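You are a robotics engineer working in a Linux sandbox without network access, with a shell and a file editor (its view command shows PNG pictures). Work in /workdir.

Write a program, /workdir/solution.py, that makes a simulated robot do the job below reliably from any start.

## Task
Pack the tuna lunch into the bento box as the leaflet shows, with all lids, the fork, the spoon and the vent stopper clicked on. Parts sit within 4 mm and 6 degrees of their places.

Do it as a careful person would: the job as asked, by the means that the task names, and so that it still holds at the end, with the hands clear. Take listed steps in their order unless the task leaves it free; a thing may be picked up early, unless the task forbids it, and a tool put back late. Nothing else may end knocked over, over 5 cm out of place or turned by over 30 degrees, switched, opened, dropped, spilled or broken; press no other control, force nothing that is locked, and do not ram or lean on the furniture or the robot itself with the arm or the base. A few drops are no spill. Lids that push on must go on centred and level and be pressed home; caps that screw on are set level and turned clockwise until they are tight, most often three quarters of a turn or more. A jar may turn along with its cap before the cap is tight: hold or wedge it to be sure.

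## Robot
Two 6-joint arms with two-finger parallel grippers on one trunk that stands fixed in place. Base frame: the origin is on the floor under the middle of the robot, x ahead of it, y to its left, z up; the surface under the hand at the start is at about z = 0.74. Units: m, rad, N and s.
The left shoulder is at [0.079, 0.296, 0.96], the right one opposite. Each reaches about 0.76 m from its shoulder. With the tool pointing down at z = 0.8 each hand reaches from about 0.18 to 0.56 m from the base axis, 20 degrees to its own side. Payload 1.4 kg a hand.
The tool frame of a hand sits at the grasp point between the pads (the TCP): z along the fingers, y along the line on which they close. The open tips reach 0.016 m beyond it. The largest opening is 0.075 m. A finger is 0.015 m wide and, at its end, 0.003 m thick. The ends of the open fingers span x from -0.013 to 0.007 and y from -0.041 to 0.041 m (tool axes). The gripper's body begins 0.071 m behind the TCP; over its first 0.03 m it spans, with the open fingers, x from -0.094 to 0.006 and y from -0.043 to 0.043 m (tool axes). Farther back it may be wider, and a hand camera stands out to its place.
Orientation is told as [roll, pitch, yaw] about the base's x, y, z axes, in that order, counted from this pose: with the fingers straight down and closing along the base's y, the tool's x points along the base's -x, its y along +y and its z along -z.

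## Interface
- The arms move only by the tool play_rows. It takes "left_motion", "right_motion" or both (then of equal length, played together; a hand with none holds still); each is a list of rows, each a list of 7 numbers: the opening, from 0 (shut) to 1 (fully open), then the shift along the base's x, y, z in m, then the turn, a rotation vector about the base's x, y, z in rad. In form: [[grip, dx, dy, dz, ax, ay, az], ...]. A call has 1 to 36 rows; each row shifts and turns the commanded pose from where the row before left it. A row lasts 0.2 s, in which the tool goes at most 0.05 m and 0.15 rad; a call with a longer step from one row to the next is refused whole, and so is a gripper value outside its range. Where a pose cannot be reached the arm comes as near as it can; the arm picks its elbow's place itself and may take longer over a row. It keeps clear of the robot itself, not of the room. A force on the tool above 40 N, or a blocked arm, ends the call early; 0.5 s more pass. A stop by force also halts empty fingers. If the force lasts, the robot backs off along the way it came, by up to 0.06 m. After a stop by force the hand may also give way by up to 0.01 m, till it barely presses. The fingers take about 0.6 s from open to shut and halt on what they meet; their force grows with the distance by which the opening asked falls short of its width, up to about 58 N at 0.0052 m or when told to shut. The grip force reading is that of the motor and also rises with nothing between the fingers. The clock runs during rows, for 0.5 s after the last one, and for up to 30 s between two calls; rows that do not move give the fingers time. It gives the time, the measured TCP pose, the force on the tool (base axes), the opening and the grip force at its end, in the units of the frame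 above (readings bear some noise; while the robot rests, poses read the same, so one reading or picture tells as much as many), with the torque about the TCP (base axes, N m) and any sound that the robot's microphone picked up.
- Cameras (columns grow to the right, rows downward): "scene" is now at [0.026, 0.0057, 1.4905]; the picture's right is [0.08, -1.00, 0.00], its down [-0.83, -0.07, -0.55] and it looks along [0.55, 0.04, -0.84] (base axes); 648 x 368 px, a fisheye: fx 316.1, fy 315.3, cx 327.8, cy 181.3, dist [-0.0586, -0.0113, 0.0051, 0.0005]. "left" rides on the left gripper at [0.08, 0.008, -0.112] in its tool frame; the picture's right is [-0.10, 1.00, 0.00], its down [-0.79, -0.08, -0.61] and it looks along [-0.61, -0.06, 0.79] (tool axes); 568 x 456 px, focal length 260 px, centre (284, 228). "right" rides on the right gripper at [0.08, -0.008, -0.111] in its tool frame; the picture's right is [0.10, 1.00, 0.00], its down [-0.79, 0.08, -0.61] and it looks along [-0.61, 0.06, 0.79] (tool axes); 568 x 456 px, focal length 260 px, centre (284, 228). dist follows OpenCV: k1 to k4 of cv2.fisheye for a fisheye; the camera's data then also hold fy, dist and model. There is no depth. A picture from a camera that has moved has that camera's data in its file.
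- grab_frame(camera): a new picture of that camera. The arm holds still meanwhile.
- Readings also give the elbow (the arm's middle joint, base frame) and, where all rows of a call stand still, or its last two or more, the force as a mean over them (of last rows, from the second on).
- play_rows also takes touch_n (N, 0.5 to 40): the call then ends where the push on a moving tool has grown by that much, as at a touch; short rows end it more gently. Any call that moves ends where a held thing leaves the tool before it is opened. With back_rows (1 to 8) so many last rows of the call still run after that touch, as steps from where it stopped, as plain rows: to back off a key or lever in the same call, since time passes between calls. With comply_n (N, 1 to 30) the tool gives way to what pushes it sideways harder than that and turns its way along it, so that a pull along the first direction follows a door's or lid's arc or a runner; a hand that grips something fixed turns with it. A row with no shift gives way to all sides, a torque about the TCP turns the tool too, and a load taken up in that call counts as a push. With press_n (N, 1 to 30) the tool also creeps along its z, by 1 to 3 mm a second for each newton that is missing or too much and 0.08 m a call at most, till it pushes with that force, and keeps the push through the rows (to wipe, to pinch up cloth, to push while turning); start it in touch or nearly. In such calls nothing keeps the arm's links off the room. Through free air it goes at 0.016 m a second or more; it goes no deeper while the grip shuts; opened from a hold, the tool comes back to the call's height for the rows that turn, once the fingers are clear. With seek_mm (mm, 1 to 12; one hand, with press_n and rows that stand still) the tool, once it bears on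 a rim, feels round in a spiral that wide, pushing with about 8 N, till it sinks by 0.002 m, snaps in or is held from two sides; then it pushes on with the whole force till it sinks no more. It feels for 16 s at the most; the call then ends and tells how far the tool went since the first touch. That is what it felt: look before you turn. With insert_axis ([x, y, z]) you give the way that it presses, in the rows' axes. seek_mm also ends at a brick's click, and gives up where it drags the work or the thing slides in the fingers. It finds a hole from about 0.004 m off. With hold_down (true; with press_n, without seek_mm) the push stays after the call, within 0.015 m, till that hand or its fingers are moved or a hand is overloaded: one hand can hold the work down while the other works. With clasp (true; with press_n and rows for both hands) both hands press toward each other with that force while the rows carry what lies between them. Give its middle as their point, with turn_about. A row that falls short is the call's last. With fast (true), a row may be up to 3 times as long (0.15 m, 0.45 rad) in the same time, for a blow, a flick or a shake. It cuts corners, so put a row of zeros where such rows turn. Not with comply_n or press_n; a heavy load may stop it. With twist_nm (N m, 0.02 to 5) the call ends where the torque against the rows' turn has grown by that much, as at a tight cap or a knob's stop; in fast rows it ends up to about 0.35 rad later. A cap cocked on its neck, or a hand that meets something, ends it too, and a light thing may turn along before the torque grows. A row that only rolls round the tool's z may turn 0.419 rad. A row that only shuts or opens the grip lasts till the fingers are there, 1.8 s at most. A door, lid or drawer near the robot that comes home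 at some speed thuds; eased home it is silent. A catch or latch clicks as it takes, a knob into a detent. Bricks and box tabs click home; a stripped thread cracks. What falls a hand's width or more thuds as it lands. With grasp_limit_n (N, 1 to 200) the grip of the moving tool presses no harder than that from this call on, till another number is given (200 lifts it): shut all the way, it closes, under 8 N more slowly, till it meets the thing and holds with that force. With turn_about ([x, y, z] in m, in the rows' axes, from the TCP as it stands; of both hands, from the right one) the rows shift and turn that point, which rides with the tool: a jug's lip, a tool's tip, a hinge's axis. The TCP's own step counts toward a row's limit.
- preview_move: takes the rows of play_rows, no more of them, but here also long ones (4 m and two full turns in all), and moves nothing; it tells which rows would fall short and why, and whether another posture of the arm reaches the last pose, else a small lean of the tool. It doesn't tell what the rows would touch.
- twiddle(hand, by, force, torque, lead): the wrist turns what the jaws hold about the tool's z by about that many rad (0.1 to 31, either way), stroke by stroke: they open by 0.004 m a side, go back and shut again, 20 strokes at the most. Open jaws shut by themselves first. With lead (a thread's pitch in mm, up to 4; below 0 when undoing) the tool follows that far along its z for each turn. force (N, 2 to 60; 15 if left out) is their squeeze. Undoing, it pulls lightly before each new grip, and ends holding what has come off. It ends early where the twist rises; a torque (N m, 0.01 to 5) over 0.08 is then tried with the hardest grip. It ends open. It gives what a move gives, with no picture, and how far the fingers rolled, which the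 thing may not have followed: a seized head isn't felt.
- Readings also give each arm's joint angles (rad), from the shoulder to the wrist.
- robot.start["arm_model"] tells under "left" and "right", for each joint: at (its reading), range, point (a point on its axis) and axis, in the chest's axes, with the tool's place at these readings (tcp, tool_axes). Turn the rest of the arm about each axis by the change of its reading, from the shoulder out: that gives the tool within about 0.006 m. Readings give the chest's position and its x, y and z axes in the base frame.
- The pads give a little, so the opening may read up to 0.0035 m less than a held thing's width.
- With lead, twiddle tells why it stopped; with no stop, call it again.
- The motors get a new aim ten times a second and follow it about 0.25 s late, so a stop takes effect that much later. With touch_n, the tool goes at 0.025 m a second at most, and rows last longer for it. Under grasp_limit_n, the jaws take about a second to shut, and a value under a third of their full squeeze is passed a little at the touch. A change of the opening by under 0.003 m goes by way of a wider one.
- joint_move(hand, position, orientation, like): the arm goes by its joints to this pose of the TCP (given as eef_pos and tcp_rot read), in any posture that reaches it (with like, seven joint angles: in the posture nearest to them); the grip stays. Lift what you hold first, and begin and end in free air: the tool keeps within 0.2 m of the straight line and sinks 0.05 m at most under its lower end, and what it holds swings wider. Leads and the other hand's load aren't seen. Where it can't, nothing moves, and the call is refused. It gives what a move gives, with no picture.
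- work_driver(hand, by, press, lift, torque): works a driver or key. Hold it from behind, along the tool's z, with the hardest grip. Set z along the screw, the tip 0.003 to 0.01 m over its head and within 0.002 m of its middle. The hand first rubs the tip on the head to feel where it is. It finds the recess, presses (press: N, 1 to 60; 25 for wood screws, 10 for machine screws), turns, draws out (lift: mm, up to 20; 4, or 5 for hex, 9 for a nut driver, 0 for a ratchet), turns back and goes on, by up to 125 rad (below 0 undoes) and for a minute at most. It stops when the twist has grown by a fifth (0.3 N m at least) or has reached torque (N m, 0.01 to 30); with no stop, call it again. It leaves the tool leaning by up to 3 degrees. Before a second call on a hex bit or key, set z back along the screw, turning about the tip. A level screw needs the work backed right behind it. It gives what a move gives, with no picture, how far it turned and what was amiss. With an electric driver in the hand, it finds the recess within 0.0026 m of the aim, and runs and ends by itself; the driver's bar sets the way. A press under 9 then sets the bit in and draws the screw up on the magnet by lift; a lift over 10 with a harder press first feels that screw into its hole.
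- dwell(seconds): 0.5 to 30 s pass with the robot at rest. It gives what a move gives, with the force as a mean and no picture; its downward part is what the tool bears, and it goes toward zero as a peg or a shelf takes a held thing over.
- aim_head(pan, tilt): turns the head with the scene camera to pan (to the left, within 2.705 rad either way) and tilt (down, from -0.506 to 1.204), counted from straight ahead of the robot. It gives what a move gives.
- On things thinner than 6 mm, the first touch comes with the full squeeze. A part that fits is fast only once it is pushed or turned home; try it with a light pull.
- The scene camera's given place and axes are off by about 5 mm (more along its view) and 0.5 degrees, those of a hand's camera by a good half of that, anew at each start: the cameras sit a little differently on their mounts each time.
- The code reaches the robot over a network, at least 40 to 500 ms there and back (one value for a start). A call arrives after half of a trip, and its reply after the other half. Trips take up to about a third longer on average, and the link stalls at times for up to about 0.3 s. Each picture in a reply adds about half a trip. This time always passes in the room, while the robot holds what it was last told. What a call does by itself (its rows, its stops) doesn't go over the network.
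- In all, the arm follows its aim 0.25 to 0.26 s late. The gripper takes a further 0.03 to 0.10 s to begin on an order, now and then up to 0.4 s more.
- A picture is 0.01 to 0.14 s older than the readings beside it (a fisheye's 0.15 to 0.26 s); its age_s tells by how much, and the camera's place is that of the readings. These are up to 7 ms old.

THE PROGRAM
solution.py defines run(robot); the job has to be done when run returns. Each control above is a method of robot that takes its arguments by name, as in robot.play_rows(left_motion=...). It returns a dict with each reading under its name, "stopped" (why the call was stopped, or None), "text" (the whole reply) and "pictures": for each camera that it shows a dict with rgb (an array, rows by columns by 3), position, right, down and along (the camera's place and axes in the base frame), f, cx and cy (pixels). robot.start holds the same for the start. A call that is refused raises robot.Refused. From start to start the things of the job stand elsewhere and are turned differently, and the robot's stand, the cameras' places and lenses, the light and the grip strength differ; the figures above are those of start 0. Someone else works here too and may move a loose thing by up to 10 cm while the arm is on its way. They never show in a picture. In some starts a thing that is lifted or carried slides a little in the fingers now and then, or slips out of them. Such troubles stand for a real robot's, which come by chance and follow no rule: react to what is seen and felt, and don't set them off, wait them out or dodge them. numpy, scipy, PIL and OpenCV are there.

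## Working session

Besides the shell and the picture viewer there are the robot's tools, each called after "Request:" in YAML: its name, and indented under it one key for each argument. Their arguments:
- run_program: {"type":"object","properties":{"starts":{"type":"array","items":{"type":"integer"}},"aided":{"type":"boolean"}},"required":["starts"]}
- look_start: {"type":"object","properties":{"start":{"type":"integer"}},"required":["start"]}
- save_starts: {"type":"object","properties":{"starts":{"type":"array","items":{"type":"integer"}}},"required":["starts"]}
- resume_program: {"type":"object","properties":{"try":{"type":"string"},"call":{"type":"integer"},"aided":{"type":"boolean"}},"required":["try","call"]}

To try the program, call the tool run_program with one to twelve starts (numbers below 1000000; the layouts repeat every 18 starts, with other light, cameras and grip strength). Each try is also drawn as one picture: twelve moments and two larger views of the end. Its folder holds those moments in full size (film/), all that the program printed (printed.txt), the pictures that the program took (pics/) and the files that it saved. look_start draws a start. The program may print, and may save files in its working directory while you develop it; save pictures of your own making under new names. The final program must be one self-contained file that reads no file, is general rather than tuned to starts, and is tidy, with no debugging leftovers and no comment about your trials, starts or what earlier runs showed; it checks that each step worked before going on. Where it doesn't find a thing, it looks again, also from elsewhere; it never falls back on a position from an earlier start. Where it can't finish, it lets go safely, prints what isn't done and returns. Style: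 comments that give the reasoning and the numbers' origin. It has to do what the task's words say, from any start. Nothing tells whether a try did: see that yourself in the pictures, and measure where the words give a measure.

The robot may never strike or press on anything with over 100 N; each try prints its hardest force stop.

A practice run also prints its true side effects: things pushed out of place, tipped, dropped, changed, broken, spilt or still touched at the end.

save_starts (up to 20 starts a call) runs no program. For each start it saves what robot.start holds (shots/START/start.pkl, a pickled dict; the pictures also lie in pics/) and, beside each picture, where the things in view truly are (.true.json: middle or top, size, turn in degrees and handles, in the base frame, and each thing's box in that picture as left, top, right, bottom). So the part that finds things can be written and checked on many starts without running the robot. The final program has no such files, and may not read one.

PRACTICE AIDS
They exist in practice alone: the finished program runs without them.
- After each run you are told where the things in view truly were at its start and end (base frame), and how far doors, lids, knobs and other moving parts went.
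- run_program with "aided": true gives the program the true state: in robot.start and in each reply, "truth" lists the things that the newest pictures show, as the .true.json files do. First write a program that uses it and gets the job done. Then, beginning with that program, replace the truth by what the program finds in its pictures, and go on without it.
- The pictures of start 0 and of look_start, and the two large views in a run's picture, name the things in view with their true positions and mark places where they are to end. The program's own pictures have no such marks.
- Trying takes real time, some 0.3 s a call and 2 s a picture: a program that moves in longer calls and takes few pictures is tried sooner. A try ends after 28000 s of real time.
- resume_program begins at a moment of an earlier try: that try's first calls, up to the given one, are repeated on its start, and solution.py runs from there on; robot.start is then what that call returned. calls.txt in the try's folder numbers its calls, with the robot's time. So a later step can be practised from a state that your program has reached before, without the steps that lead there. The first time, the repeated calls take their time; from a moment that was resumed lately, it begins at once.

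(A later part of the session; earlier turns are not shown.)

```bash
cd /workdir; cat src/b2_parts.py src/e_belief.py; cat devtail.py build.py
```

```text
# ---------------------------------------------------------------- the parts (mm, measured from close-up pictures)

TEAL, BLUE, PURPLE, RED, ORANGE, YELLOW, GREEN, LIME, RUST, WHITE, DARK, WOOD, BAMBOO = range(13)


def box_shape():
    solids = [Solid(TEAL, oblong(128, 88, 6), 0, 62, 1.2, oblong(125, 85, 3), 4)]
    solids += [Solid(TEAL, oval(24, at=(x, -49)), 4, 13, 0, oval(21.5, at=(x, -49)), 4) for x in (-78, 0, 78)]
    for s in (-1, 1):
        solids += [Solid(TEAL, oblong(1.2, 15, at=(78 + s * 27.7, 37)), 4, 13),
                   Solid(TEAL, oblong(15, 1.2, at=(78, 37 + s * 27.7)), 4, 13),
                   Solid(TEAL, oblong(1.2, 10, at=(-48 + s * 52.7, 37)), 4, 25.5),
                   Solid(TEAL, oblong(1.5, 3, at=(30 + s * 3.5, 82)), 4, 49)]
        for t in (-1, 1):
            solids += [Solid(TEAL, oblong(4, 1.2, at=(-48 + s * 40, 37 + t * 29.7)), 4, 25.5),
                       Solid(TEAL, oblong(3, 1.5, at=(s * 122, -12 + t * 3.5)), 4, 49)]
    return Shape(*solids)


def lid_shape():
    solids = [Solid(WHITE, oblong(130.8, 90.8, 6), 0, 11), Solid(TEAL, oblong(44.7, 6.8, 3.9), 11, 35, 3.4),
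              Solid(DARK, oval(4.3, at=(100, 0), sides=16), 10.8, 11.1, weight=2)]
    for x, y in itertools.product((-54, 12), (-55, 55)):
        solids.append(Solid(WHITE, oblong(3.8, 6.7, at=(x, y)), 11, 15.5, step=2))
        solids += [Solid(WHITE, oblong(3.8, 1.1, at=(x, y + side)), 11, 22.5, step=2) for side in (-7.8, 7.8)]
    return Shape(*solids)


def cap_shape(colour, outline, inner, height):
    """A lid that is hollow from below, 7 mm deep."""
    return Shape(Solid(colour, outline, -height, 0, 0, inner, -7, axes=np.diag([1, -1, -1])))


def cutlery_shape(*head):
    return Shape(Solid(LIME, oblong(42.4, 6, at=(-22.3, 0)), 0, 8, 1.5), *head, only_outline=True)


def anticlockwise(outline):
    outline = np.array(outline, float)
    return outline if cv2.contourArea(np.float32(outline), True) > 0 else outline[::-1]


def finger_shape(gap):
    """The two fingers in the tool frame at an opening in mm, as the hand's camera sees them."""
    along_x, along_y = np.array([[0, 0, 1.0], [1, 0, 0], [0, 1, 0]]), np.array([[1.0, 0, 0], [0, 0, -1], [0, 1, 0]])
    solids = []
    for s in (-1, 1):
        for (z0, thick0), (z1, thick1) in itertools.pairwise(((16, 3.1), (0, 5.6), (-20, 10.9), (-45, 22), (-70, 22))):
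            face = np.array([(0, z0), (thick0, z0), (thick1, z1), (0, z1)]) * [s, 1] + [s * gap / 2, 0]
            solids.append(Solid(DARK, anticlockwise(face), 4.3 if z0 >= 0 else -45, 5.3, axes=along_x,
                                weight=z0 >= 0, step=1.2))
        solids.append(Solid(DARK, anticlockwise([(4.8, 16), (-6, 16), (-32, -20), (4.8, -20)]),
                            *sorted((-s * gap / 2, -s * (gap / 2 + 1))), axes=along_y, step=1.5))
    return Shape(*solids, only_outline=True)


SHAPES = {
    "box": box_shape(),
    "long divider": Shape(Solid(WHITE, oblong(123.6, 1.5), 0, 51.7, 0.3),
                          *[Solid(WHITE, oblong(1.4, 3, at=(30 + s * 3.5, 4.5)), 0, 45.5) for s in (-1, 1)]),
    "short divider": Shape(Solid(WHITE, oblong(46.6, 1.5), 0, 51.7, 0.3)),
    "ice pack": Shape(Solid(BLUE, oblong(50, 27, 3.6), 0, 15.7, 1.8)),
    "tub": Shape(Solid(WHITE, oblong(50, 27, 5), 0, 31.5, 0, oblong(48.4, 25.4, 3.4), 26, filled=True)),
    "tub lid": cap_shape(RED, oblong(52.4, 29.4, 5.6), oblong(50.5, 27.5, 3.7), 9.7),
    "crackers": Shape(Solid(ORANGE, oblong(25, 25), 0, 43.8, 1)),
    "lid": lid_shape(),
    "spoon": cutlery_shape(Solid(LIME, oval(23.4, 15, at=(41.4, 0)), 6.4, 6.7)),
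    "fork": cutlery_shape(Solid(LIME, [(20, -5.8), (32, -11), (40, -11), (40, 11), (32, 11), (20, 5.8)], 5.1, 5.5),
                          *[Solid(LIME, oblong(12.2, 1.55, at=(52.2, y)), 5.1, 5.5) for y in (-9.4, -3.1, 3.1, 9.4)]),
    "stopper": Shape(Solid(RUST, oval(7.8), 5, 16.5, 0.3, step=1.5), Solid(RUST, oval(4, sides=16), 0, 5, step=1.5)),
}
POTS = {"mayonnaise pot": YELLOW, "celery pot": GREEN, "onion pot": PURPLE}
for pot, pot_colour in POTS.items():
    SHAPES[pot] = Shape(Solid(pot_colour, oval(19.7), 0, 39.5, 0, oval(18.6), 34, filled=True, foot_bevel=0.7))
    SHAPES[pot + " lid"] = cap_shape(pot_colour, oval(22.75), oval(20.5), 9.8)

# Where each part goes, in the leaflet's order: on which part and at what pose (mm); how many equal
# ways round it fits; how high above its seat it first meets its guides; whether it clicks.
Seat = collections.namedtuple("Seat", "base pose turns entry clicks")
ROUND = 24  # round things are tried every 15 degrees


def seat(base, x, y, z, turns, entry, clicks=False, yaw=0.0):
    return Seat(base, flat(x * MM, y * MM, z * MM, yaw), turns, entry * MM, clicks)


SEATS = {"long divider": seat("box", 0, -12, 4, 1, 46.5),
         "short divider": seat("box", 30, 37.3, 4, 2, 46.5, yaw=np.pi / 2),
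         "ice pack": seat("box", -48, 37, 4, 2, 21.5),
         "tub": seat("box", -48, 37, 20, 2, 6),
         "tub lid": seat("tub", 0, 0, 24.8, 2, 7, True),
         **{pot: seat("box", x, -49, 4, ROUND, 9) for pot, x in zip(POTS, (-78, 0, 78))},
         **{pot + " lid": seat(pot, 0, 0, 32.8, ROUND, 7, True) for pot in POTS},
         "crackers": seat("box", 78, 37, 4, 4, 9),
         "lid": seat("box", 0, 0, 54.5, 1, 7.5, True),
         "spoon": seat("lid", 0, 55, 15, 1, 7.5, True),
         "fork": seat("lid", 0, -55, 15, 1, 7.5, True),
         "stopper": seat("lid", 100, 0, 6, ROUND, 5, True)}
DIVIDERS, CUTLERY = ("long divider", "short divider"), ("spoon", "fork")


def turns_of(name):
    return SEATS[name].turns if name in SEATS else 1


def stance(name, tilt=0.0, toward=0.0):
    """A part turned about its axis and then tipped over, with its middle over the origin and its lowest point at zero."""
    R = turn([0, tilt, 0]) @ turn([0, 0, toward])
    middle = R @ (SHAPES[name].middle * [0, 0, 1])
    return pose(R, (-middle[0], -middle[1], -(SHAPES[name].corners @ R[2]).min()))


def flipped(name, T, axis):
    """A part's pose after half a turn about one of its own axes."""
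    return T @ twist(np.r_[0, 0, 0, np.pi * np.eye(3)[axis]], SHAPES[name].middle)

# ---------------------------------------------------------------- one Kalman filter for arms, cameras and parts

HANDS = ("left", "right")


def spread(shift, angle):
    return np.diag(np.r_[np.broadcast_to(shift, 3), np.broadcast_to(angle, 3)] ** 2)


class Belief:
    """Where everything truly is, and how sure that is.

    The readings are off by up to 6 degrees and 15 mm, almost wholly through errors that stay the
    same within a start: joint offsets, the arm's foot, the camera's mount, sag, and play in two
    joints. These are estimated along with the parts, so every picture of a part also calibrates
    the arm that took it. A part's pose is kept relative to what carries it.
    """

    def __init__(self, start):
        self.x, self.P = np.zeros(0), np.zeros((0, 0))
        self.slots, self.parent, self.nominal, self.shape = {}, {}, {}, {}
        self.kinematics = {hand: Kinematics(start, hand) for hand in HANDS}
        self.q, self.way, self.mount, self.q_seen = {}, {}, {}, {}
        self.head = np.eye(4)
        for hand in HANDS:
            reading = tool_reading(start, hand)
            self.q[hand] = self.q_seen[hand] = self.kinematics[hand].angles(reading)[0]
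            self.way[hand] = np.zeros(6)
            self.mount[hand] = inv(reading) @ View(start["pictures"][hand]).given
            self._add((hand, "joints"), np.diag(np.array([0.5, 1, 1, 3, 2, 3]) * DEG) ** 2)
            self._add((hand, "foot"), spread(3 * MM, 0.5 * DEG))
            self._add((hand, "mount"), spread(2.5 * MM, 0.25 * DEG))
            self._add((hand, "sag"), np.diag([0.02, 0.02, 0.05]) ** 2)
            self._add((hand, "rest"), self.REST)
        self._add("scene", spread([0.005, 0.005, 0.008], 0.5 * DEG))

    REST = spread(0.6 * MM, 0.15 * DEG)  # what the error model leaves over; it changes with posture
    PLAY = np.array([0.11, 0.01, 0, 0.01, 0.035, 0.01]) * DEG  # how far each link trails its motor
    SAG = np.array([-0.025, -0.01, -0.05])  # rad per m of lever, at shoulder, elbow and wrist

    def _add(self, key, covariance):
        if key not in self.slots:
            self.slots[key] = slice(len(self.x), len(self.x) + len(covariance))
            self.x, self.P = np.pad(self.x, (0, len(covariance))), np.pad(self.P, (0, len(covariance)))
        k = self.slots[key]
        self.x[k], self.P[k], self.P[:, k] = 0, 0, 0
        self.P[k, k] = covariance

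    def _get(self, key):
        return self.x[self.slots[key]]

    def note_reading(self, hand, reading):
        q = self.kinematics[hand].angles(reading)[0]
        change = q - self.q[hand]
        change[np.abs(change) < 0.08 * DEG] = 0
        self.way[hand] = np.clip(self.way[hand] + change / (0.12 * DEG), -1, 1)
        self.q[hand] = q

    def note_posture(self, hand):
        """Let the unmodelled error drift by how far the arm has gone since its last picture."""
        kept = np.exp(-norm((self.q[hand] - self.q_seen[hand]) * [1, 1, 1, 0.7, 0.7, 0.5]) / 0.8 - 0.03)
        k = self.slots[hand, "rest"]
        self.x[k] *= kept
        self.P[k] *= kept
        self.P[:, k] *= kept
        self.P[k, k] += (1 - kept ** 2) * self.REST
        self.q_seen[hand] = self.q[hand]

    def tool(self, hand, q=None):
        """The true tool pose at the present (or other) joint readings."""
        arm = self.kinematics[hand]
        q = self.q[hand] if q is None else q
        T, axes, points = arm.chain(q)
        levers = np.cross(axes[1:4], apply(T, [-0.03, 0, -0.13]) - points[1:4])[:, 2]
        true = q + self._get((hand, "joints")) - self.PLAY * self.way[hand]
        true[1:4] += levers * (self.SAG + self._get((hand, "sag")))
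        return moved(twist(self._get((hand, "foot")), arm.foot) @ arm.chain(true)[0], self._get((hand, "rest")))

    def reading_for(self, hand, T):
        """The pose that the readings have to show for the tool to be truly at T."""
        reading = T
        for _ in range(4):
            reading = moved(reading, difference(T, self.tool(hand, self.kinematics[hand].angles(reading)[0])))
        return reading

    def reach(self, hand, tools):
        """Joint readings for many true tool poses, and their room to the limits; good to about a degree."""
        arm = self.kinematics[hand]
        return arm.angles(inv(twist(self._get((hand, "foot")), arm.foot)) @ tools, self._get((hand, "joints")))

    def pose(self, name):
        """Pose of a part, of a hand, or of a camera such as ("left", "camera")."""
        if name is None:
            return np.eye(4)
        if name in HANDS:
            return self.tool(name)
        if name == ("scene", "camera"):
            return self.head @ twist(self._get("scene"))
        if isinstance(name, tuple):
            return self.tool(name[0]) @ self.mount[name[0]] @ twist(self._get((name[0], "mount")))
        return self.pose(self.parent[name]) @ self.nominal[name] @ twist(self._get(name), self.shape[name].middle)

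    def _keys(self, name):
        if name is None:
            return []
        if name in HANDS:
            return [(name, part) for part in ("joints", "foot", "sag", "rest")]
        if isinstance(name, tuple):
            return ["scene"] if name[0] == "scene" else self._keys(name[0]) + [(name[0], "mount")]
        return self._keys(self.parent[name]) + [name]

    def relative(self, frame, name):
        """Pose of a part in a frame, and its Jacobian (shift of the part's middle, turn) by the state."""
        middle = flat(*self.shape[name].middle) if name in self.shape else np.eye(4)
        T = inv(self.pose(frame)) @ self.pose(name)
        J = np.zeros((6, len(self.x)))
        for key in set(self._keys(frame)) ^ set(self._keys(name)):  # what both share cancels out
            for i in range(self.slots[key].start, self.slots[key].stop):
                self.x[i] += 1e-6
                other = inv(self.pose(frame)) @ self.pose(name)
                self.x[i] -= 1e-6
                change = (other[:3, :3] - T[:3, :3]) @ T[:3, :3].T
                J[:, i] = np.r_[((other - T) @ middle)[:3, 3], change[2, 1], change[0, 2], change[1, 0]] / 1e-6
        return T, J

    def covariance(self, frame, name):
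        T, J = self.relative(frame, name)
        return T, J @ self.P @ J.T + spread(1e-5, 1e-4)

    def observe(self, frame, name, measured, information):
        """Take in a measured pose of a part in a frame. Large corrections are linearised twice."""
        middle = flat(*self.shape[name].middle) if name in self.shape else np.eye(4)
        before = self.x.copy()
        for _ in range(3):
            T, J = self.relative(frame, name)
            miss = difference(measured @ middle, T @ middle) + J @ (self.x - before)
            gain = self.P @ J.T @ np.linalg.solve(np.eye(6) + information @ J @ self.P @ J.T, information)
            step, self.x = before + gain @ miss - self.x, before + gain @ miss
            if np.abs(step).max() < 0.02:
                break
        self.P -= gain @ J @ self.P
        self.P = (self.P + self.P.T) / 2

    def put(self, name, shape, T, covariance, parent=None):
        """Start a part afresh at T in its parent's frame. The covariance is in the part's own axes."""
        self.shape[name], self.parent[name], self.nominal[name] = shape, parent, T
        self._add(name, covariance)

    def attach(self, name, parent):
        """From now on the part goes with another parent; what is known about it stays."""
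        T, J = self.relative(parent, name)
        A = np.eye(len(self.x))
        A[self.slots[name]] = np.kron(np.eye(2), T[:3, :3].T) @ J
        self.P = A @ self.P @ A.T
        self.x[self.slots[name]] = 0
        self.parent[name], self.nominal[name] = parent, T

    def forget(self, name):
        self.parent.pop(name, None)

    def loosen(self, name, covariance):
        self.P[self.slots[name], self.slots[name]] += covariance



# ================= development only =================
import pickle,time,os,traceback,resource
_T=open('trace.txt','w');_L=open('log.pkl','wb');_S=dict(calls=0,t0=time.time(),time=0,truth={},pic=0)
np.set_printoptions(linewidth=250,suppress=True,precision=1)
def _f(a):
    if isinstance(a,np.ndarray) and a.shape==(4,4): return '<%s %s>'%(a[:3,3]*1000,np.degrees(Rotation.from_matrix(a[:3,:3]).as_euler('xyz')))
    if isinstance(a,(float,np.floating)): return '%.3f'%a
    if isinstance(a,np.ndarray) and a.shape==(3,) and 0.7<a[2]<1.2 and abs(a[0])<1: return str(np.round(a*1000).astype(int))
    if isinstance(a,(list,tuple)): return '('+' '.join(map(_f,a))+')'
    return str(a)
def trace(*a): print('%d'%_S['calls'],*map(_f,a),file=_T,flush=True)
SHOW=np.array([1e3,1e3,1e3,57.3,57.3,57.3])
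_NAME={'bento box':'box','tuna salad tub':'tub','salad tub lid':'tub lid','cracker pack':'crackers','bento lid':'lid','lunch fork':'fork','lunch spoon':'spoon','vent stopper':'stopper'}
def trace_truth(name):
    t=_S['truth']
    if name in t and 'box' in t:
        b=t['box'];T=inv(flat(*b['centre'][:2],TABLE,b['yaw']*DEG))
        trace('truth',name,apply(T,t[name]['centre'])*1000,'yaw %.1f'%(wrap((t[name]['yaw']-b['yaw'])*DEG)/DEG),{k:v for k,v in t[name].items() if k not in('name','centre','yaw','size','box','call')},'age',_S['calls']-t[name]['call'],'box',b['centre'],b['yaw'])
def trace_move(arm,q,free,push): pickle.dump(('move',dict(call=_S['calls'],hand=arm.hand,q=q,got=arm.belief.q[arm.hand],cmd=arm.kinematics.angles(arm.command)[0],way=arm.way,free=free,push=push,bias=arm.bias,held=arm.held),{}),_L)
def trace_reply(arm,r):
    x=[l for l in r['text'].split('\n') if l and not l.startswith(('left_','right_','chest','head','time','left joints allow','right joints allow','truth','stops so far'))]
    if x: trace('reply',arm.hand,' / '.join(x)[:150].replace('the force on the tool changed by as much as was asked; the commanded pose now lies on the row\'s line, as far along as the tool got','touch'))
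def trace_look(eyes,view,hand,wanted,seen):
    B=eyes.belief;C=inv(B.pose((hand,'camera')))
    pickle.dump(('look',dict(call=_S['calls'],pic=_S['pic'],hand=hand,wanted=wanted,seen=seen,tint=eyes.tints[hand],gap=eyes.arms[hand].gap,tool=C@B.pose(hand),camera=inv(C),W={n:C@B.pose(n) for n in B.parent}),{}),_L);_L.flush()
    trace('look',hand,'pic',_S['pic'],wanted,'MISSING' if set(wanted)-seen else '')
_BK=('x','P','slots','parent','nominal','q','way','mount','q_seen','head');_AK=('command','bias','way','gap','opening','held','held_gap','parked','clicks')
def trace_checkpoint(job,name):
    trace('=====',name,'sim %.0f real %.0f cpu %.0f'%(_S['time'],time.time()-_S['t0'],time.process_time()))
    e=job.eyes;pickle.dump(dict(B={k:getattr(job.belief,k) for k in _BK},A={h:{k:getattr(a,k) for k in _AK} for h,a in job.arms.items()},E=(e.tints,e.sure,dict(e.wrong),np.packbits(e.ground.board),np.packbits(e.ground.bare),e.fallen,e.last_seen),done=job.done,clicked=job.clicked,calls=_S['calls'],start=_S['start'],pic=_S['pic']),open('ck_%d.pkl'%_S['calls'],'wb'))
class _Rec:
    def __init__(s,r): s.r=r;s.start=r.start;s.Refused=r.Refused
    def __getattr__(s,n):
        f=getattr(s.r,n)
        def g(**k):
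            if time.time()-_S['t0']>2700 or _S['calls']>1400: raise RuntimeError('dev cap')
            r=f(**k);_S['calls']+=1;_S['time']=r.get('time_s',_S['time']);_S['pic']+=n=='grab_frame';pickle.dump((n,k,r),_L)
            for t in r.get('truth') or []: _S['truth'][_NAME.get(t['name'],t['name'])]=dict(t,call=_S['calls'])
            return r
        return g
def run(robot):
    robot=_Rec(robot)
    if RESUME:
        c=pickle.load(open(RESUME,'rb'));robot.start=c['start'];_S.update(calls=c['calls'],pic=c['pic'])
    _S['start']=robot.start;pickle.dump(('start',{},robot.start),_L);job=Job(robot)
    if RESUME:
        B=job.belief;B.__dict__.update(c['B']);B.shape.update({n:SHAPES[n] for n in B.nominal})
        for h,a in c['A'].items(): job.arms[h].__dict__.update(a)
        e=job.eyes;e.tints,e.sure,w,b,b2=c["E"][:5];e.fallen,e.last_seen=c["E"][5:] or (set(),{});e.wrong.update(w);e.ground.board,e.ground.bare=[np.unpackbits(x)[:250*560].reshape(250,560)>0 for x in(b,b2)];job.done=c['done'];job.clicked=c.get('clicked',set())
    if STOP:
        for n in list(SEATS)[list(SEATS).index(STOP)+1:]: job.done.append(n)
    global print;print=lambda *a,**k:__builtins__['print'](*a,**k) if k and isinstance(__builtins__,dict) else __import__('builtins').print(*a,**k) if k else None
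    try: job.run()
    except Exception: trace(traceback.format_exc());print(traceback.format_exc()[-300:],flush=True)
    trace('END','sim %.0f real %.0f cpu %.0f'%(_S['time'],time.time()-_S['t0'],time.process_time()),'MB',resource.getrusage(0).ru_maxrss//1024);_L.flush()
"""build.py [dev [resume=path] [stop=name]] | final"""
import sys,glob,re
src=''.join(open(f).read() for f in sorted(glob.glob('/workdir/src/[a-y]*.py')))
o=dict(a.split('=',1) for a in sys.argv[2:])
if sys.argv[1]=='dev': src+='\nRESUME=%r;STOP=%r\n'%(o.get('resume') and '/workdir/'+o['resume'],o.get('stop'))+open('/workdir/devtail.py').read()
else: src=open('/workdir/src/z_head.txt').read()+re.sub(r'(?m)^ *trace\w*\(.*\n','',src)
compile(src,'solution.py','exec');open('/workdir/solution.py','w').write(src)
```

```bash
cd /workdir; cat src/d1_vision.py src/d2_search.py
```

```text
# ---------------------------------------------------------------- seeing: fitting a shape's edges to a picture

# Hue (degrees), its half range, and the saturation from which a pixel begins and fully counts.
# Wood has a hue near 32 and a saturation up to 0.5, so the warm colours need more than that.
HUES = {TEAL: (185, 24, 0.12, 0.24), BLUE: (215, 16, 0.25, 0.45), PURPLE: (303, 34, 0.15, 0.3),
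        RED: (0, 12, 0.3, 0.5), ORANGE: (28, 11, 0.55, 0.75), YELLOW: (46, 10, 0.5, 0.7),
        GREEN: (104, 24, 0.2, 0.4), LIME: (85, 22, 0.3, 0.5), RUST: (15, 12, 0.5, 0.72), WOOD: (32, 14, 0.2, 0.3)}


def ramp(value, low, high):
    return np.clip((value - low) / (high - low), 0, 1)


def colour_cast(picture):
    """A camera's tint, from what is grey: walls and robot, or the gripper's body in a hand camera."""
    rows = cv2.blur(picture["rgb"].astype(np.float32), (5, 5))[0 if picture.get("model") == "fisheye" else 310:]
    pixels = rows[(rows.min(2) > 15) & (rows.max(2) < 235)]
    tints, cast_ = pixels / pixels.mean(1, keepdims=True), np.ones(3, np.float32)
    for width in (0.15, 0.08):
        near = np.abs(tints - cast_).max(1) < width
        cast_ = np.median(tints[near], axis=0) if near.sum() > 500 else cast_
    return cast_


class View:
    """One picture, with its lens and how well each pixel matches each colour."""

    def __init__(self, picture, tint=np.float32(1)):
        self.lens = {k: v for k, v in picture.items() if k != "rgb"}
        u, _, v = np.linalg.svd(np.array([picture[k] for k in ("right", "down", "along")], float).T)
        self.given = pose(u @ v, picture["position"])
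        self.image = cv2.GaussianBlur(picture["rgb"].astype(np.float32) / tint, (0, 0), 0.6)
        self.fisheye = picture.get("model") == "fisheye"
        self.width = self.image.shape[1]
        # The gripper's body fills a hand camera's picture from row 300 down.
        self.height = self.image.shape[0] if self.fisheye else 300
        self.hsv = cv2.cvtColor(self.image / 255, cv2.COLOR_RGB2HSV)
        self.maps = {}

    def project(self, points):
        lens = self.lens
        xy = points[..., :2] / np.maximum(points[..., 2:], 1e-3)
        if self.fisheye:
            r = np.maximum(norm(xy), 1e-9)
            angle = np.arctan(r)
            xy = xy * (angle * np.polyval([*lens["dist"][::-1], 1], angle ** 2) / r)[..., None]
        # The given centre counts from a pixel's corner, OpenCV from its middle.
        return xy * [lens["f"], lens.get("fy", lens["f"])] + [lens["cx"] - 0.5, lens["cy"] - 0.5]

    def rays(self, pixels):
        lens = self.lens
        xy = (np.asarray(pixels, float) + 0.5 - [lens["cx"], lens["cy"]]) / [lens["f"], lens.get("fy", lens["f"])]
        if self.fisheye:
            xy = cv2.fisheye.undistortPoints(xy[:, None], np.eye(3), np.array(lens["dist"], float))[:, 0]
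        return unit(np.c_[xy, np.ones(len(xy))])

    def holds(self, pixels, margin=3):
        u, v = pixels[..., 0], pixels[..., 1]
        return (u > margin) & (u < self.width - 1 - margin) & (v > margin) & (v < self.height - 1 - margin)

    def likeness(self, colour):
        if colour not in self.maps:
            hue, saturation, value = cv2.split(self.hsv)
            if colour == WHITE:
                # In shade a white face takes on the colours around it, but less of the wood's own hue.
                match = ramp(saturation - 0.12 * ramp(hue, 38, 50), 0.36, 0.18) * ramp(value, 0.12, 0.3)
            elif colour == DARK:
                match = ramp(saturation, 0.4, 0.2) * ramp(value, 0.55, 0.35)
            elif colour == BAMBOO:
                # The boards are 4 degrees of hue yellower than the table, also in shade.
                wood = self.likeness(WOOD)
                hue = cv2.medianBlur(hue, 5) - np.clip(np.percentile(np.r_[hue[wood > 0.9], 30], 20), 28, 30.5)
                match = wood * ramp(hue, 1.2, 3.2) * ramp(hue, 12, 8)
            else:
                middle, half, low, high = HUES[colour]
                match = ramp(np.abs((hue - middle + 180) % 360 - 180), half * 1.2, half * 0.7) * ramp(saturation, low, high)
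            self.maps[colour] = match.astype(np.float32)
        return self.maps[colour]


def sample(image, pixels):
    pixels = pixels.astype(np.float32)
    return cv2.remap(image, pixels[..., 0], pixels[..., 1], cv2.INTER_LINEAR, borderMode=cv2.BORDER_REPLICATE)


def edge_points(shape, T, k=slice(None)):
    """A shape's edge points in the camera's frame, moved to where a rounded edge appears to lie."""
    edges = shape.edges[k]
    points, along, normal1, normal2 = (edges[:, i:i + 3] @ T[:3, :3].T for i in (0, 3, 6, 9))
    points += T[:3, 3]
    kind, to_eye = edges[:, 12], unit(-points)
    facing1, facing2 = (normal1 * to_eye).sum(1), (normal2 * to_eye).sum(1)
    outline = ((facing1 > 0) != (facing2 > 0)) & (kind != HOLLOW)
    outward = unit(np.cross(along, to_eye))
    outward *= np.sign((outward * (normal1 + normal2)).sum(1))[:, None]
    corner = unit(normal1 + normal2)
    rounded = points + (edges[:, 13] * (kind == RIM))[:, None] * (
        np.where(outline[:, None], outward, corner) - normal1 - normal2)
    shown = (outline | ((facing1 > 0) & (facing2 > 0) & (kind != FLANK))) & (points[:, 2] > 0.03)
    shown &= np.abs((along * to_eye).sum(1)) < 0.97
    # The light comes from above, so at a top edge the top face is the brighter side.
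    lit = ((kind == RIM) & (edges[:, 11] > 0.9) & (facing2 > 0.3)) * np.sign((normal1 * outward).sum(1))
    grazing = np.where(outline, np.maximum(facing1, facing2), np.minimum(facing1, facing2)) < 0.25
    grazing |= kind == BRIM
    return dict(point=rounded, start=points + 0.3 * MM * corner, along=along, outward=outward, outline=outline,
                shown=shown, lit=lit, grazing=grazing, weight=edges[:, 14], colour=shape.colours[k])


def visible_edges(view, shape, T, others):
    """The edge points that nothing hides, with their pixels and the colour expected beyond them."""
    e = edge_points(shape, T)
    e["index"], e["pixel"] = np.arange(len(shape.edges)), view.project(e["point"])
    k = np.flatnonzero(e["shown"] & view.holds(e["pixel"]))
    things = [(shape, T), *others]
    k = k[np.isinf(cast(things, e["start"][k], unit(-e["start"][k]), norm(e["start"][k]))[0])]
    e = {name: values[k] for name, values in e.items()}
    beyond = cast(things, np.zeros((len(k), 3)), unit(e["point"] + 1.5 * MM * e["outward"]), np.full(len(k), 2.0))[1]
    e["contrast"] = e["outline"] & (beyond != e["colour"])
    e["tangent"] = unit(view.project(e["point"] + 1e-4 * e["along"]) - e["pixel"])
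    normal = e["tangent"][:, ::-1] * [1, -1]
    e["normal"] = normal * np.sign(((view.project(e["point"] + 1e-4 * e["outward"]) - e["pixel"]) * normal).sum(1))[:, None]
    return {name: values[e["contrast"]] for name, values in e.items()} if shape.only_outline else e


def edge_candidates(view, e, reach):
    """For each edge point the four likeliest steps in the picture across it: offset (px) and quality."""
    offsets = np.arange(-reach - 3, reach + 4.0)
    pixels = e["pixel"][:, None] + e["normal"][:, None] * offsets[None, :, None]
    lines = [sample(view.image, pixels + e["tangent"][:, None] * side) for side in (-1.2, 0, 1.2)]
    mean = sum(lines) / 3
    slope = np.pad((mean[:, 2:] - mean[:, :-2]) / 2, ((0, 0), (1, 1), (0, 0)))
    across = np.sqrt((slope ** 2).sum(2))
    lengthwise = (((lines[2] - lines[0])[:, 3:-3] / 2.4) ** 2).sum(2)
    here, before, after = across[:, 3:-3], across[:, 2:-4], across[:, 4:-2]
    position = offsets[3:-3] + np.clip(0.5 * (before - after) / np.minimum(before - 2 * here + after, -1e-6), -0.5, 0.5)
    relative = here / (np.sqrt((mean[:, 3:-3] ** 2).sum(2)) + 30)
    strongest = cv2.dilate(across, np.ones((1, 7), np.uint8))[:, 3:-3]
    # A good step is a peak, stands out of the grain, runs along the edge and is no halo of a stronger one.
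    quality = ((here > before) & (here >= after)) * relative ** 2 / (relative ** 2 + 0.025 ** 2)
    quality *= here ** 2 / (here ** 2 + 4 * lengthwise + 1e-6) * np.clip(1.6 * here / (strongest + 1e-6), 0, 1) ** 2
    shading = np.where(slope[:, 3:-3].sum(2) * e["lit"][:, None] > 0, 0.06, 0.6)
    for colour in np.unique(e["colour"]):
        k = e["colour"] == colour
        match = sample(view.likeness(colour), pixels[k])
        inside, outside = np.maximum(match[:, 1:-5], match[:, :-6]), np.minimum(match[:, 5:-1], match[:, 6:])
        grazing = e["grazing"][k, None]  # a face seen that flat mirrors the table instead of showing its colour
        least = np.where(grazing, 0.25, 0.05)
        quality[k] *= np.where(e["contrast"][k, None], least + (1 - least) * np.clip(inside - outside, 0, 1),
                               shading[k] * np.where(grazing, np.maximum(inside, outside), np.minimum(inside, outside)))
    quality *= view.holds(pixels[:, 3:-3], 2)
    best = np.argsort(-quality, 1)[:, :4]
    return np.take_along_axis(position, best, 1), np.take_along_axis(quality, best, 1)


def edge_jacobian(view, e, centre):
    """How far (px) each edge point moves across its edge for a shift, and a turn about `centre`."""
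    rate = np.stack([((view.project(e["point"] + 1e-5 * axis) - e["pixel"]) * e["normal"]).sum(1) / 1e-5
                     for axis in np.eye(3)], 1)
    return np.c_[rate, np.cross(e["point"] - centre, rate)]


def consensus(J, position, quality, weight, prior, covariance, tries):
    """The motion that brings most edge points onto candidates, sought from several random beginnings."""
    rng = np.random.default_rng(0)
    root = np.linalg.cholesky(covariance)
    A, position, quality, weight = (np.float32(a) for a in (J @ root, position - (J @ prior)[:, None], quality, weight))
    n = A.shape[1]
    outer = (A[:, :, None] * A[:, None]).reshape(len(A), -1)
    gain = 0.25  # neighbouring points share their errors, so four count as one

    def step(Z, width):
        miss = position - (Z @ A.T)[..., None]
        share = quality / (1 + (miss / width) ** 2) ** 2
        total = share.sum(2)
        w, residual = weight * total / (total + 0.15), (share * miss).sum(2) / (total + 1e-9)
        H = (w @ outer).reshape(-1, n, n) * (gain / width ** 2) + np.eye(n)
        change = np.linalg.solve(H, ((w * residual) @ A * (gain / width ** 2) - Z)[..., None])[..., 0]
        merit = gain * (weight * np.log1p(total / 0.15)).sum(1) - 0.5 * (Z * Z).sum(1)
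        return np.float32(Z + change), merit, w, residual

    Z = np.float32(rng.normal(size=(tries, n)) * 0.8)
    Z[0] = 0
    for width in np.geomspace(max(0.8 * np.sqrt(np.median((A * A).sum(1))), 1.5), 1.2, 8 if tries > 1 else 3):
        Z = step(Z, width)[0]
    for _ in range(2 if tries > 1 else 0):
        # Thin walls give look-alike edges close together: try again along the weakly fixed directions.
        Z = Z[np.argsort(-step(Z, 1.2)[1])[:max(1, tries // 4)]]
        w = step(Z[:1], 1.2)[2][0]
        spread = np.linalg.cholesky(np.linalg.inv((w @ outer).reshape(n, n) / (9 * w.sum() + 1e-6) + np.eye(n)))
        Z = np.float32(np.vstack([Z, Z[:1] + rng.normal(size=(tries - len(Z), n)) @ spread.T * 0.7]))
        for width in (3, 2, 1.5, 1.2, 1.2):
            Z[1:] = step(Z[1:], width)[0]
    Z = Z[[np.argmax(step(Z, 1.0)[1])]]
    for _ in range(3):
        Z, _, w, residual = step(Z, 0.9)
    return prior + root @ Z[0], w[0], residual[0]


class Fit:
    """A shape's pose in a camera's frame, fitted to the picture from a guess.

    `covariance` is that of the guess, for a shift and a turn about the shape's middle.
    """

    def __init__(self, view, shape, guess, covariance, others=(), tries=12):
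        self.T, self.score, self.length, self.merit = guess, 0.0, 0.0, -99.0
        centre, x, reach = apply(guess, shape.middle), np.zeros(6), None
        while reach != 3:
            e = visible_edges(view, shape, self.T, others)
            if len(e["pixel"]) < 8:
                self.score = 0.0
                return
            J = edge_jacobian(view, e, centre + x[:3])
            if reach is None:
                spread = np.sqrt(np.percentile(((J @ covariance) * J).sum(1), 80))
                reach, prior, trust = int(np.clip(2.5 * spread, 5, 45)), x, covariance
            else:
                reach = max(3, round(reach / 2.7))
                near = J.T @ J / len(J) / (reach / 2.5) ** 2
                trust = np.linalg.inv(np.linalg.inv(covariance) + near)
                prior = trust @ near @ x
            position, quality = edge_candidates(view, e, reach)
            x, w, self.residual = consensus(J, position + (J @ x)[:, None], quality, e["weight"], prior, trust,
                                            tries if reach > 4 else 1)
            self.T = twist(x, centre) @ guess
        self.edges, self.w, self.information = e, w, (J.T * w) @ J
        self.length = e["weight"].sum() * 3 * MM
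        self.score = w.sum() / e["weight"].sum()
        self.surprise = np.sqrt(x @ np.linalg.solve(covariance, x))
        self.merit = w.sum() - 0.3 * e["weight"].sum()  # edge points found beyond chance; for comparing rival fits



# ---------------------------------------------------------------- seeing: searching a picture for a silhouette

def on_plane(view, camera, pixels, height):
    """Where the rays through these pixels meet a level plane."""
    rays = view.rays(pixels) @ camera[:3, :3].T
    return camera[:3, 3] + rays * ((height - camera[2, 3]) / np.minimum(rays[:, 2], -1e-3))[:, None]


def stencils(view, shape, T, scale):
    """For each colour of a shape its silhouette and a ring around that, with the window's corner."""
    corner = np.floor(view.project(apply(T, shape.corners)).min(0) * scale) - 4
    size = np.ceil(view.project(apply(T, shape.corners)).max(0) * scale) + 5 - corner

    def painted(*bodies):
        canvas = np.zeros(np.int32(size[::-1]), np.uint8)
        for points in bodies:
            hull = cv2.convexHull(np.float32(view.project(apply(T, points)) * scale - corner))
            cv2.fillConvexPoly(canvas, np.int32(hull * 16), 255, cv2.LINE_AA, 4)
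        return np.float32(canvas) / 255

    result = {}
    for colour in {s.colour for s in shape.solids} - {DARK}:
        solids = [s for s in shape.solids if s.colour == colour]
        inside = painted(*[s.corners for s in solids if s.radius > 0.2 * solids[0].radius]) ** 2
        ring = cv2.dilate(inside, cv2.getStructuringElement(cv2.MORPH_ELLIPSE, (7, 7))) - np.sqrt(inside)
        if solids[0].filling is not None and T[:3, 2] @ T[:3, 3] < 0:
            inside *= 1 - 0.9 * painted(solids[0].filling) ** 4
        result[colour] = inside / inside.sum(), np.maximum(ring, 0) / np.maximum(ring, 0).sum()
    return result, corner


def alike(name, A, B, angle):
    """Whether two poses of a part are turned the same way, as far as its symmetry lets that be told."""
    turns, R = turns_of(name), A[:3, :3].T @ B[:3, :3]
    return tilt_of(R) < angle and (turns == ROUND or abs(wrap(yaw_of(R) * turns)) < angle * turns)


def flips(name, T):
    """The poses that differ for the job but give about the same silhouette."""
    return [T] + [flipped(name, T, axis) for axis in range(0 if name == "short divider" else 3 if turns_of(name) == 1 else 1)]


class Search:
    """Looks for things by their colour and silhouette in one picture."""

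    PAD = 200

    def __init__(self, view, camera, fine=False):
        self.view, self.camera, self.maps = view, camera, {}
        self.scale = 1.0 if view.fisheye or fine else 0.5

    def _map(self, colour):
        if colour not in self.maps:
            match = self.view.likeness(colour)[:self.view.height]
            if self.scale != 1:
                match = cv2.GaussianBlur(match, (0, 0), 0.8)[::2, ::2]
            self.maps[colour] = np.pad(match, self.PAD)
        return self.maps[colour]

    def erase(self, shape, T):
        """Take a thing that is accounted for out of the picture, so that nothing else is matched to it."""
        for colour in {s.colour for s in shape.solids} | {WHITE, RUST}:  # blurred borders look white or rusty
            for solid in shape.solids:
                points = apply(inv(self.camera) @ T, solid.corners)
                if (points[:, 2] > 0.03).all() and (solid.colour == colour or shape is not SHAPES["box"]):
                    hull = cv2.convexHull(np.int32(np.round(self.view.project(points) * self.scale + self.PAD)))
                    cv2.fillConvexPoly(self._map(colour), hull, 0)
                    cv2.polylines(self._map(colour), [hull], True, 0, 3)

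    def match(self, shape, T, reach):
        """Slide a silhouette by up to `reach` pixels; gives the best score and the pose that goes with it."""
        seen = inv(self.camera) @ T
        pixels = self.view.project(apply(seen, shape.corners)) * self.scale
        limit = np.array([self.view.width, self.view.height]) * self.scale
        if (pixels < reach + 6 - self.PAD).any() or (pixels > limit + self.PAD - reach - 6).any():
            return 0.0, T
        masks, corner = stencils(self.view, shape, seen, self.scale)
        u, v = np.int32(corner) + self.PAD - reach
        total = 0
        for colour, (inside, ring) in masks.items():
            window = np.s_[v:v + len(ring) + 2 * reach, u:u + ring.shape[1] + 2 * reach]
            total += cv2.matchTemplate(self._map(colour)[window], inside - ring, cv2.TM_CCORR) / len(masks)
        _, score, _, at = cv2.minMaxLoc(total)
        middle = apply(T, shape.middle)
        pixel = self.view.project(apply(seen, shape.middle)) + (np.array(at) - reach) / self.scale
        return score, shifted(T, on_plane(self.view, self.camera, [pixel], middle[2])[0] - middle)

    def polish(self, shape, T, axes, steps):
        """Turn a silhouette about these axes by ever smaller steps (degrees) while that makes it fit better."""
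        best = self.match(shape, T, 4)
        for step, axis in itertools.product(steps, axes):
            about, T = apply(best[1], shape.middle), best[1]
            best = max([best] + [self.match(shape, twist(np.r_[0, 0, 0, axis * a * DEG], about) @ T, 4) for a in (-step, step)],
                       key=lambda t: t[0])
        return best

    def find(self, name, avoid=(), height=TABLE + 0.005, near=None, ways=(np.eye(4),)):
        """The best (score, pose) for a part that lies in one of these ways, within the arms' reach."""
        shape, step = SHAPES[name], 40
        grid = np.stack(np.meshgrid(np.arange(step / 2, self.view.width * self.scale, step),
                                    np.arange(step / 2, self.view.height * self.scale, step)), -1).reshape(-1, 2)
        colour = min(s.colour for s in shape.solids)  # the most telling of its colours
        present = cv2.dilate(cv2.blur(self._map(colour), (3, 3)), np.ones((step + 6, step + 6), np.uint8))
        grid = grid[present[np.int32(grid[:, 1]) + self.PAD, np.int32(grid[:, 0]) + self.PAD] > 0.3]
        found, turns = [], 1 if name in CUTLERY else max(turns_of(name), 2)
        for place in on_plane(self.view, self.camera, grid / self.scale, height) if len(grid) else []:
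            if within_reach(place, 0.07) and (near is None or norm(place[:2] - near[:2]) < 0.2):
                found += [self.match(shape, flat(*place, yaw * np.pi / 12) @ way, step // 2 + 1)
                          for way in ways for yaw in range(24 // turns)]
        found = [T for score, T in sorted(found, key=lambda t: -t[0]) if score > 0.1 and self._plausible(name, T, avoid)]
        return max((self.polish(shape, T, [UP], (6, 2)) for T in found[:4]), key=lambda t: t[0], default=(0.0, None))

    def tumbled(self, name, place, levels):
        """The five poses that best explain the silhouette of a part that lies any way up near a place."""
        shape, turns, found = SHAPES[name], max(turns_of(name), 2), []
        pixel = self.view.project(apply(inv(self.camera), place))
        ways = [stance(name, tilt * DEG, k * np.pi / 6) for tilt in (30, 60, 90) for k in range(max(12 // turns, 1))]
        for level, way in itertools.product(levels, [stance(name), *ways]):
            x, y, _ = on_plane(self.view, self.camera, [pixel], level + apply(way, shape.middle)[2])[0]
            found += [self.match(shape, flat(x, y, level, yaw * np.pi / 12) @ way, 24)
                      for yaw in range(24 // turns if way[2, 2] == 1 else 24)]
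        best = []
        for _, T in sorted(found, key=lambda t: -t[0]):
            if len(best) < 5 and not any(alike(name, B, other, 0.6) for other in best for B in flips(name, T)):
                best.append(T)
        return [self.polish(shape, T, np.eye(3), (10, 5, 2))[1] for T in best]

    def _plausible(self, name, T, avoid):
        """Within reach, not rejected before, and not a drawing: the leaflet has neither wood nor box near it."""
        pixel = self.view.project(apply(inv(self.camera), T[:3, 3])) * self.scale
        (u, v), half = np.int32(pixel) + self.PAD, int(8 + 500 * SHAPES[name].radius)
        wood = self._map(WOOD)[max(v - half, 0):v + half, max(u - half, 0):u + half].mean()
        return (within_reach(T[:3, 3]) and (wood > 0.15 or T[0, 3] < 0.55)
                and all(norm(T[:2, 3] - place[:2]) > 0.025 for place in avoid))


def within_reach(point, margin=0.0):
    x, y = point[0], point[1]
    return min(x - 0.15, y - WALL - 0.05, 0.74 - np.hypot(x - 0.079, abs(y) - 0.296)) > -margin


class Ground:
    """A map of the table top: where a board (10 mm thick) lies on it, and where it was seen to be bare."""

    CELL, CORNER, SIZE = 0.003, np.array([0.1, -0.8]), (250, 560)

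    def __init__(self):
        self.board, self.bare = np.zeros(self.SIZE, bool), np.zeros(self.SIZE, bool)
        cells = np.moveaxis(np.indices(self.SIZE), 0, -1)
        self.points = np.dstack([cells * self.CELL + self.CORNER, np.full(self.SIZE, TABLE + 0.007)])

    def update(self, view, camera):
        seen = apply(inv(camera), self.points)
        pixels = view.project(seen)
        wood = cv2.erode(view.likeness(WOOD), np.ones((3, 3), np.uint8))
        shown = view.holds(pixels) & (seen[..., 2] > 0.03) & (sample(wood, pixels) > 0.7)
        shown &= norm(seen) < (2.0 if view.fisheye else 0.28)
        self.board[shown] = sample(view.likeness(BAMBOO), pixels)[shown] > 0.5
        # The rack's stands are of the board's own wood; they show only by their sharp shading.
        light = np.log(cv2.GaussianBlur(view.hsv[..., 2], (0, 0), 0.8) + 0.02)
        rough = cv2.morphologyEx(light, cv2.MORPH_GRADIENT, np.ones((3, 3), np.uint8))
        self.bare[shown] = sample(rough, pixels)[shown] < 0.2

    def at(self, layer, points):
        cells = np.clip(np.round((points[..., :2] - self.CORNER) / self.CELL).astype(int), 0, np.array(self.SIZE) - 1)
        return layer[cells[..., 0], cells[..., 1]]

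    def height(self, points):
        return TABLE + 0.01 * self.at(self.board, points)

    def free_spots(self, things):
        """For each cell, the radius of the bare and level patch around it."""
        bare = np.uint8(self.bare)
        for shape, T in things:
            cells = (apply(T, shape.corners)[:, 1::-1] - self.CORNER[::-1]) / self.CELL
            cv2.fillConvexPoly(bare, cv2.convexHull(np.int32(np.round(cells))), 0)
        board = cv2.medianBlur(np.uint8(self.board), 7)
        bare[cv2.morphologyEx(board, cv2.MORPH_GRADIENT, np.ones((3, 3), np.uint8)) > 0] = 0
        return cv2.distanceTransform(bare, cv2.DIST_L2, 5) * self.CELL
```

```bash
cd /workdir; cat t74.py; cat ed1.py; cat src/a_geom.py | grep -A2 '^def ' | grep -v '^--' | grep -E '^def|"""' | cut -c1-150; grep -n "heard" runs/013_start39/trace.txt | tail -8 | cut -c1-170; cat t75.py
```

```text
from dev import *
D=np.array([(x,y) for x in np.linspace(-1,1,15) for y in np.linspace(-1,1,15) if x*x+y*y<=1])*0.012
rows=collections.defaultdict(list)
for d in sorted(glob.glob('runs/01[23]*')):
    tr={};cnt=collections.Counter()
    for n,k,r in records(d):
        if n=='grab_frame': pic=r['pictures'][k['camera']]
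        if n=='look':
            v=None
            for N in [*POTS,*[p+' lid' for p in POTS]]:
                if N in k['seen'] and N in tr and cnt[N]<9 and not (N in POTS and N+' lid' in k['W'] and norm((k['W'][N]-k['W'][N+' lid'])[:3,3])<0.06):
                    T=k['W'][N];f=unit(-T[:3,3])@T[:3,2]
                    if abs(f)<0.4: continue
                    v=v or View(pic,k['tint']);cnt[N]+=1
                    lid=N.endswith('lid')
                    z=(0.0098 if lid else 0.036) if f>0 else 0
                    P=apply(T,np.c_[D,np.full(len(D),z)]);uv=v.project(P)
                    if not v.holds(uv).all(): continue
                    oth=[(SHAPES[m],W) for m,W in k['W'].items() if m!=N]+[(finger_shape(round(k['gap']/MM)),k['tool'])]
                    if np.isfinite(cast(oth,0*P,unit(P),norm(P)-.002)[0]).any(): continue
                    s=sample(v.hsv[...,1],uv[None])[0];val=sample(v.hsv[...,2],uv[None])[0]
                    A=np.c_[D,np.ones(len(D))];res=lambda a:np.median(np.abs(a-sample(cv2.medianBlur(v.hsv[...,2],5),uv[None])[0]))
                    wrong=N in POTS and abs(tilt_of(k['camera']@T)/DEG-tr[N]['tilt'])>100
                    if N=='celery pot' and d.endswith(('28','10')): print(d[-2:],k['pic'],'f %.2f'%f,round(tilt_of(k['camera']@T)/DEG),tr[N]['tilt'],'sat %.2f rough %.4f'%(np.median(s),res(val)/val.mean()));continue
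                    N=="mayonnaise pot" and np.median(s)>.45 and print(d,k["pic"],np.median(s),f);rows[N,(f>0)!=wrong].append((np.median(s),res(val)/val.mean(),res(s),norm(T[:3,3])))
            continue
        if n=='move': continue
        for t in r.get('truth') or []: tr[NAME.get(t['name'],t['name'])]=t
np.set_printoptions(precision=4)
for k,v in sorted(rows.items()):
    v=np.array(v);print(k,len(v),'sat',np.percentile(v[:,0],[0,5,50,95,100]),'rough',np.percentile(v[:,1],[0,5,50,95,100]))
import re
def sub(f,a,b,n=1):
    p='/workdir/src/'+f;s=open(p).read()
    assert s.count(a)>=1,(f,a)
    assert n==0 or s.count(a)==n,(f,a,s.count(a))
    open(p,'w').write(s.replace(a,b))
def between(f,a,b,new):
    p='/workdir/src/'+f;s=open(p).read();i=s.index(a);j=s.index(b,i) if b else len(s)
    open(p,'w').write(s[:i]+new+s[j:])
def unit(v):
def norm(v):
def turn(vector):
def turn_vector(R):
def pose(R=np.eye(3), p=(0, 0, 0)):
def flat(x=0.0, y=0.0, z=0.0, yaw=0.0):
def inv(T):
def apply(T, points):
def shifted(T, by):
def twist(x, about=np.zeros(3)):
    """The motion that turns by x[3:] about a point and shifts by x[:3]."""
def difference(A, B):
    """Shift and turn vector that lead from pose B to pose A."""
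def moved(T, x):
def yaw_of(T):
def tilt_of(T):
def wrap(angle):
def hand_pose(p, yaw=0.0, lean=0.0):
    """Fingers down, then pointing ahead by `lean` about their closing line, then turned by `yaw`."""
def tool_reading(reply, hand):
385:313 reply right heard: snap
415:339 reply right heard: snap
476:402 reply left heard: snap
508:436 reply left heard: snap
597:525 reply left heard: snap
600:526 reply left heard: pop
608:536 reply left heard: snap
703:634 reply right heard: snap
from dev import *
import json,dev
ST={0:(.54,.62),1:(.31,.29),4:(.585,.435),5:(.55,.43),12:(.64,.62),13:(.55,.39),16:(.52,.30),17:(.25,.40)}
def world(st,name):
    s=pickle.load(open(f'shots/{st}/start.pkl','rb'));B=Belief(s);T={}
    for c in('scene','left','right'): T.update(truths(json.load(open(f'shots/{st}/pics/000_{c}.true.json'))['things']))
    for n,t in T.items():
        P=tpose(t)
        if t['tilt']>45: P=flat(*t['centre'][:2],.74,1)@stance(n,np.pi/2)
        B.put(n,SHAPES[n],P,spread(.001,.01))
    G=Ground();G.bare[:]=(G.points[...,0]>max(.19,T['long divider']['centre'][0]-.2))&(G.points[...,0]<.58)&(G.points[...,1]<T['long divider']['centre'][1]-.08)
    for n in list(SEATS)[:list(SEATS).index(name)]: B.put(n,SHAPES[n],SEATS[n].pose,spread(.001,.01),SEATS[n].base)
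    return B,G
def explain(B,G,name):
    R=Route(B,G,name);log=collections.Counter();cc=R._collision_cost
    def f(hand,g,T,kind):
        r=cc(hand,g,T,kind);log[hand[0],int(kind),bool(np.isfinite(r[0]))]+=1;return r
    R._collision_cost=f;L=R.find();print(name,fp(B.pose(name)),'seat',fp(B.pose(SEATS[name].base)@SEATS[name].pose),'%.1f'%R.cost,dict(log))
    for l in L or []: print('  ',l.hand,l.kind,fp(l.pose@l.grasp@pose(FINGERS_DOWN)),round(l.opening*1000))
if __name__=='__main__':
    for a in sys.argv[1:]:
        st,name=a.split(':');explain(*world(int(st),name),name)
```

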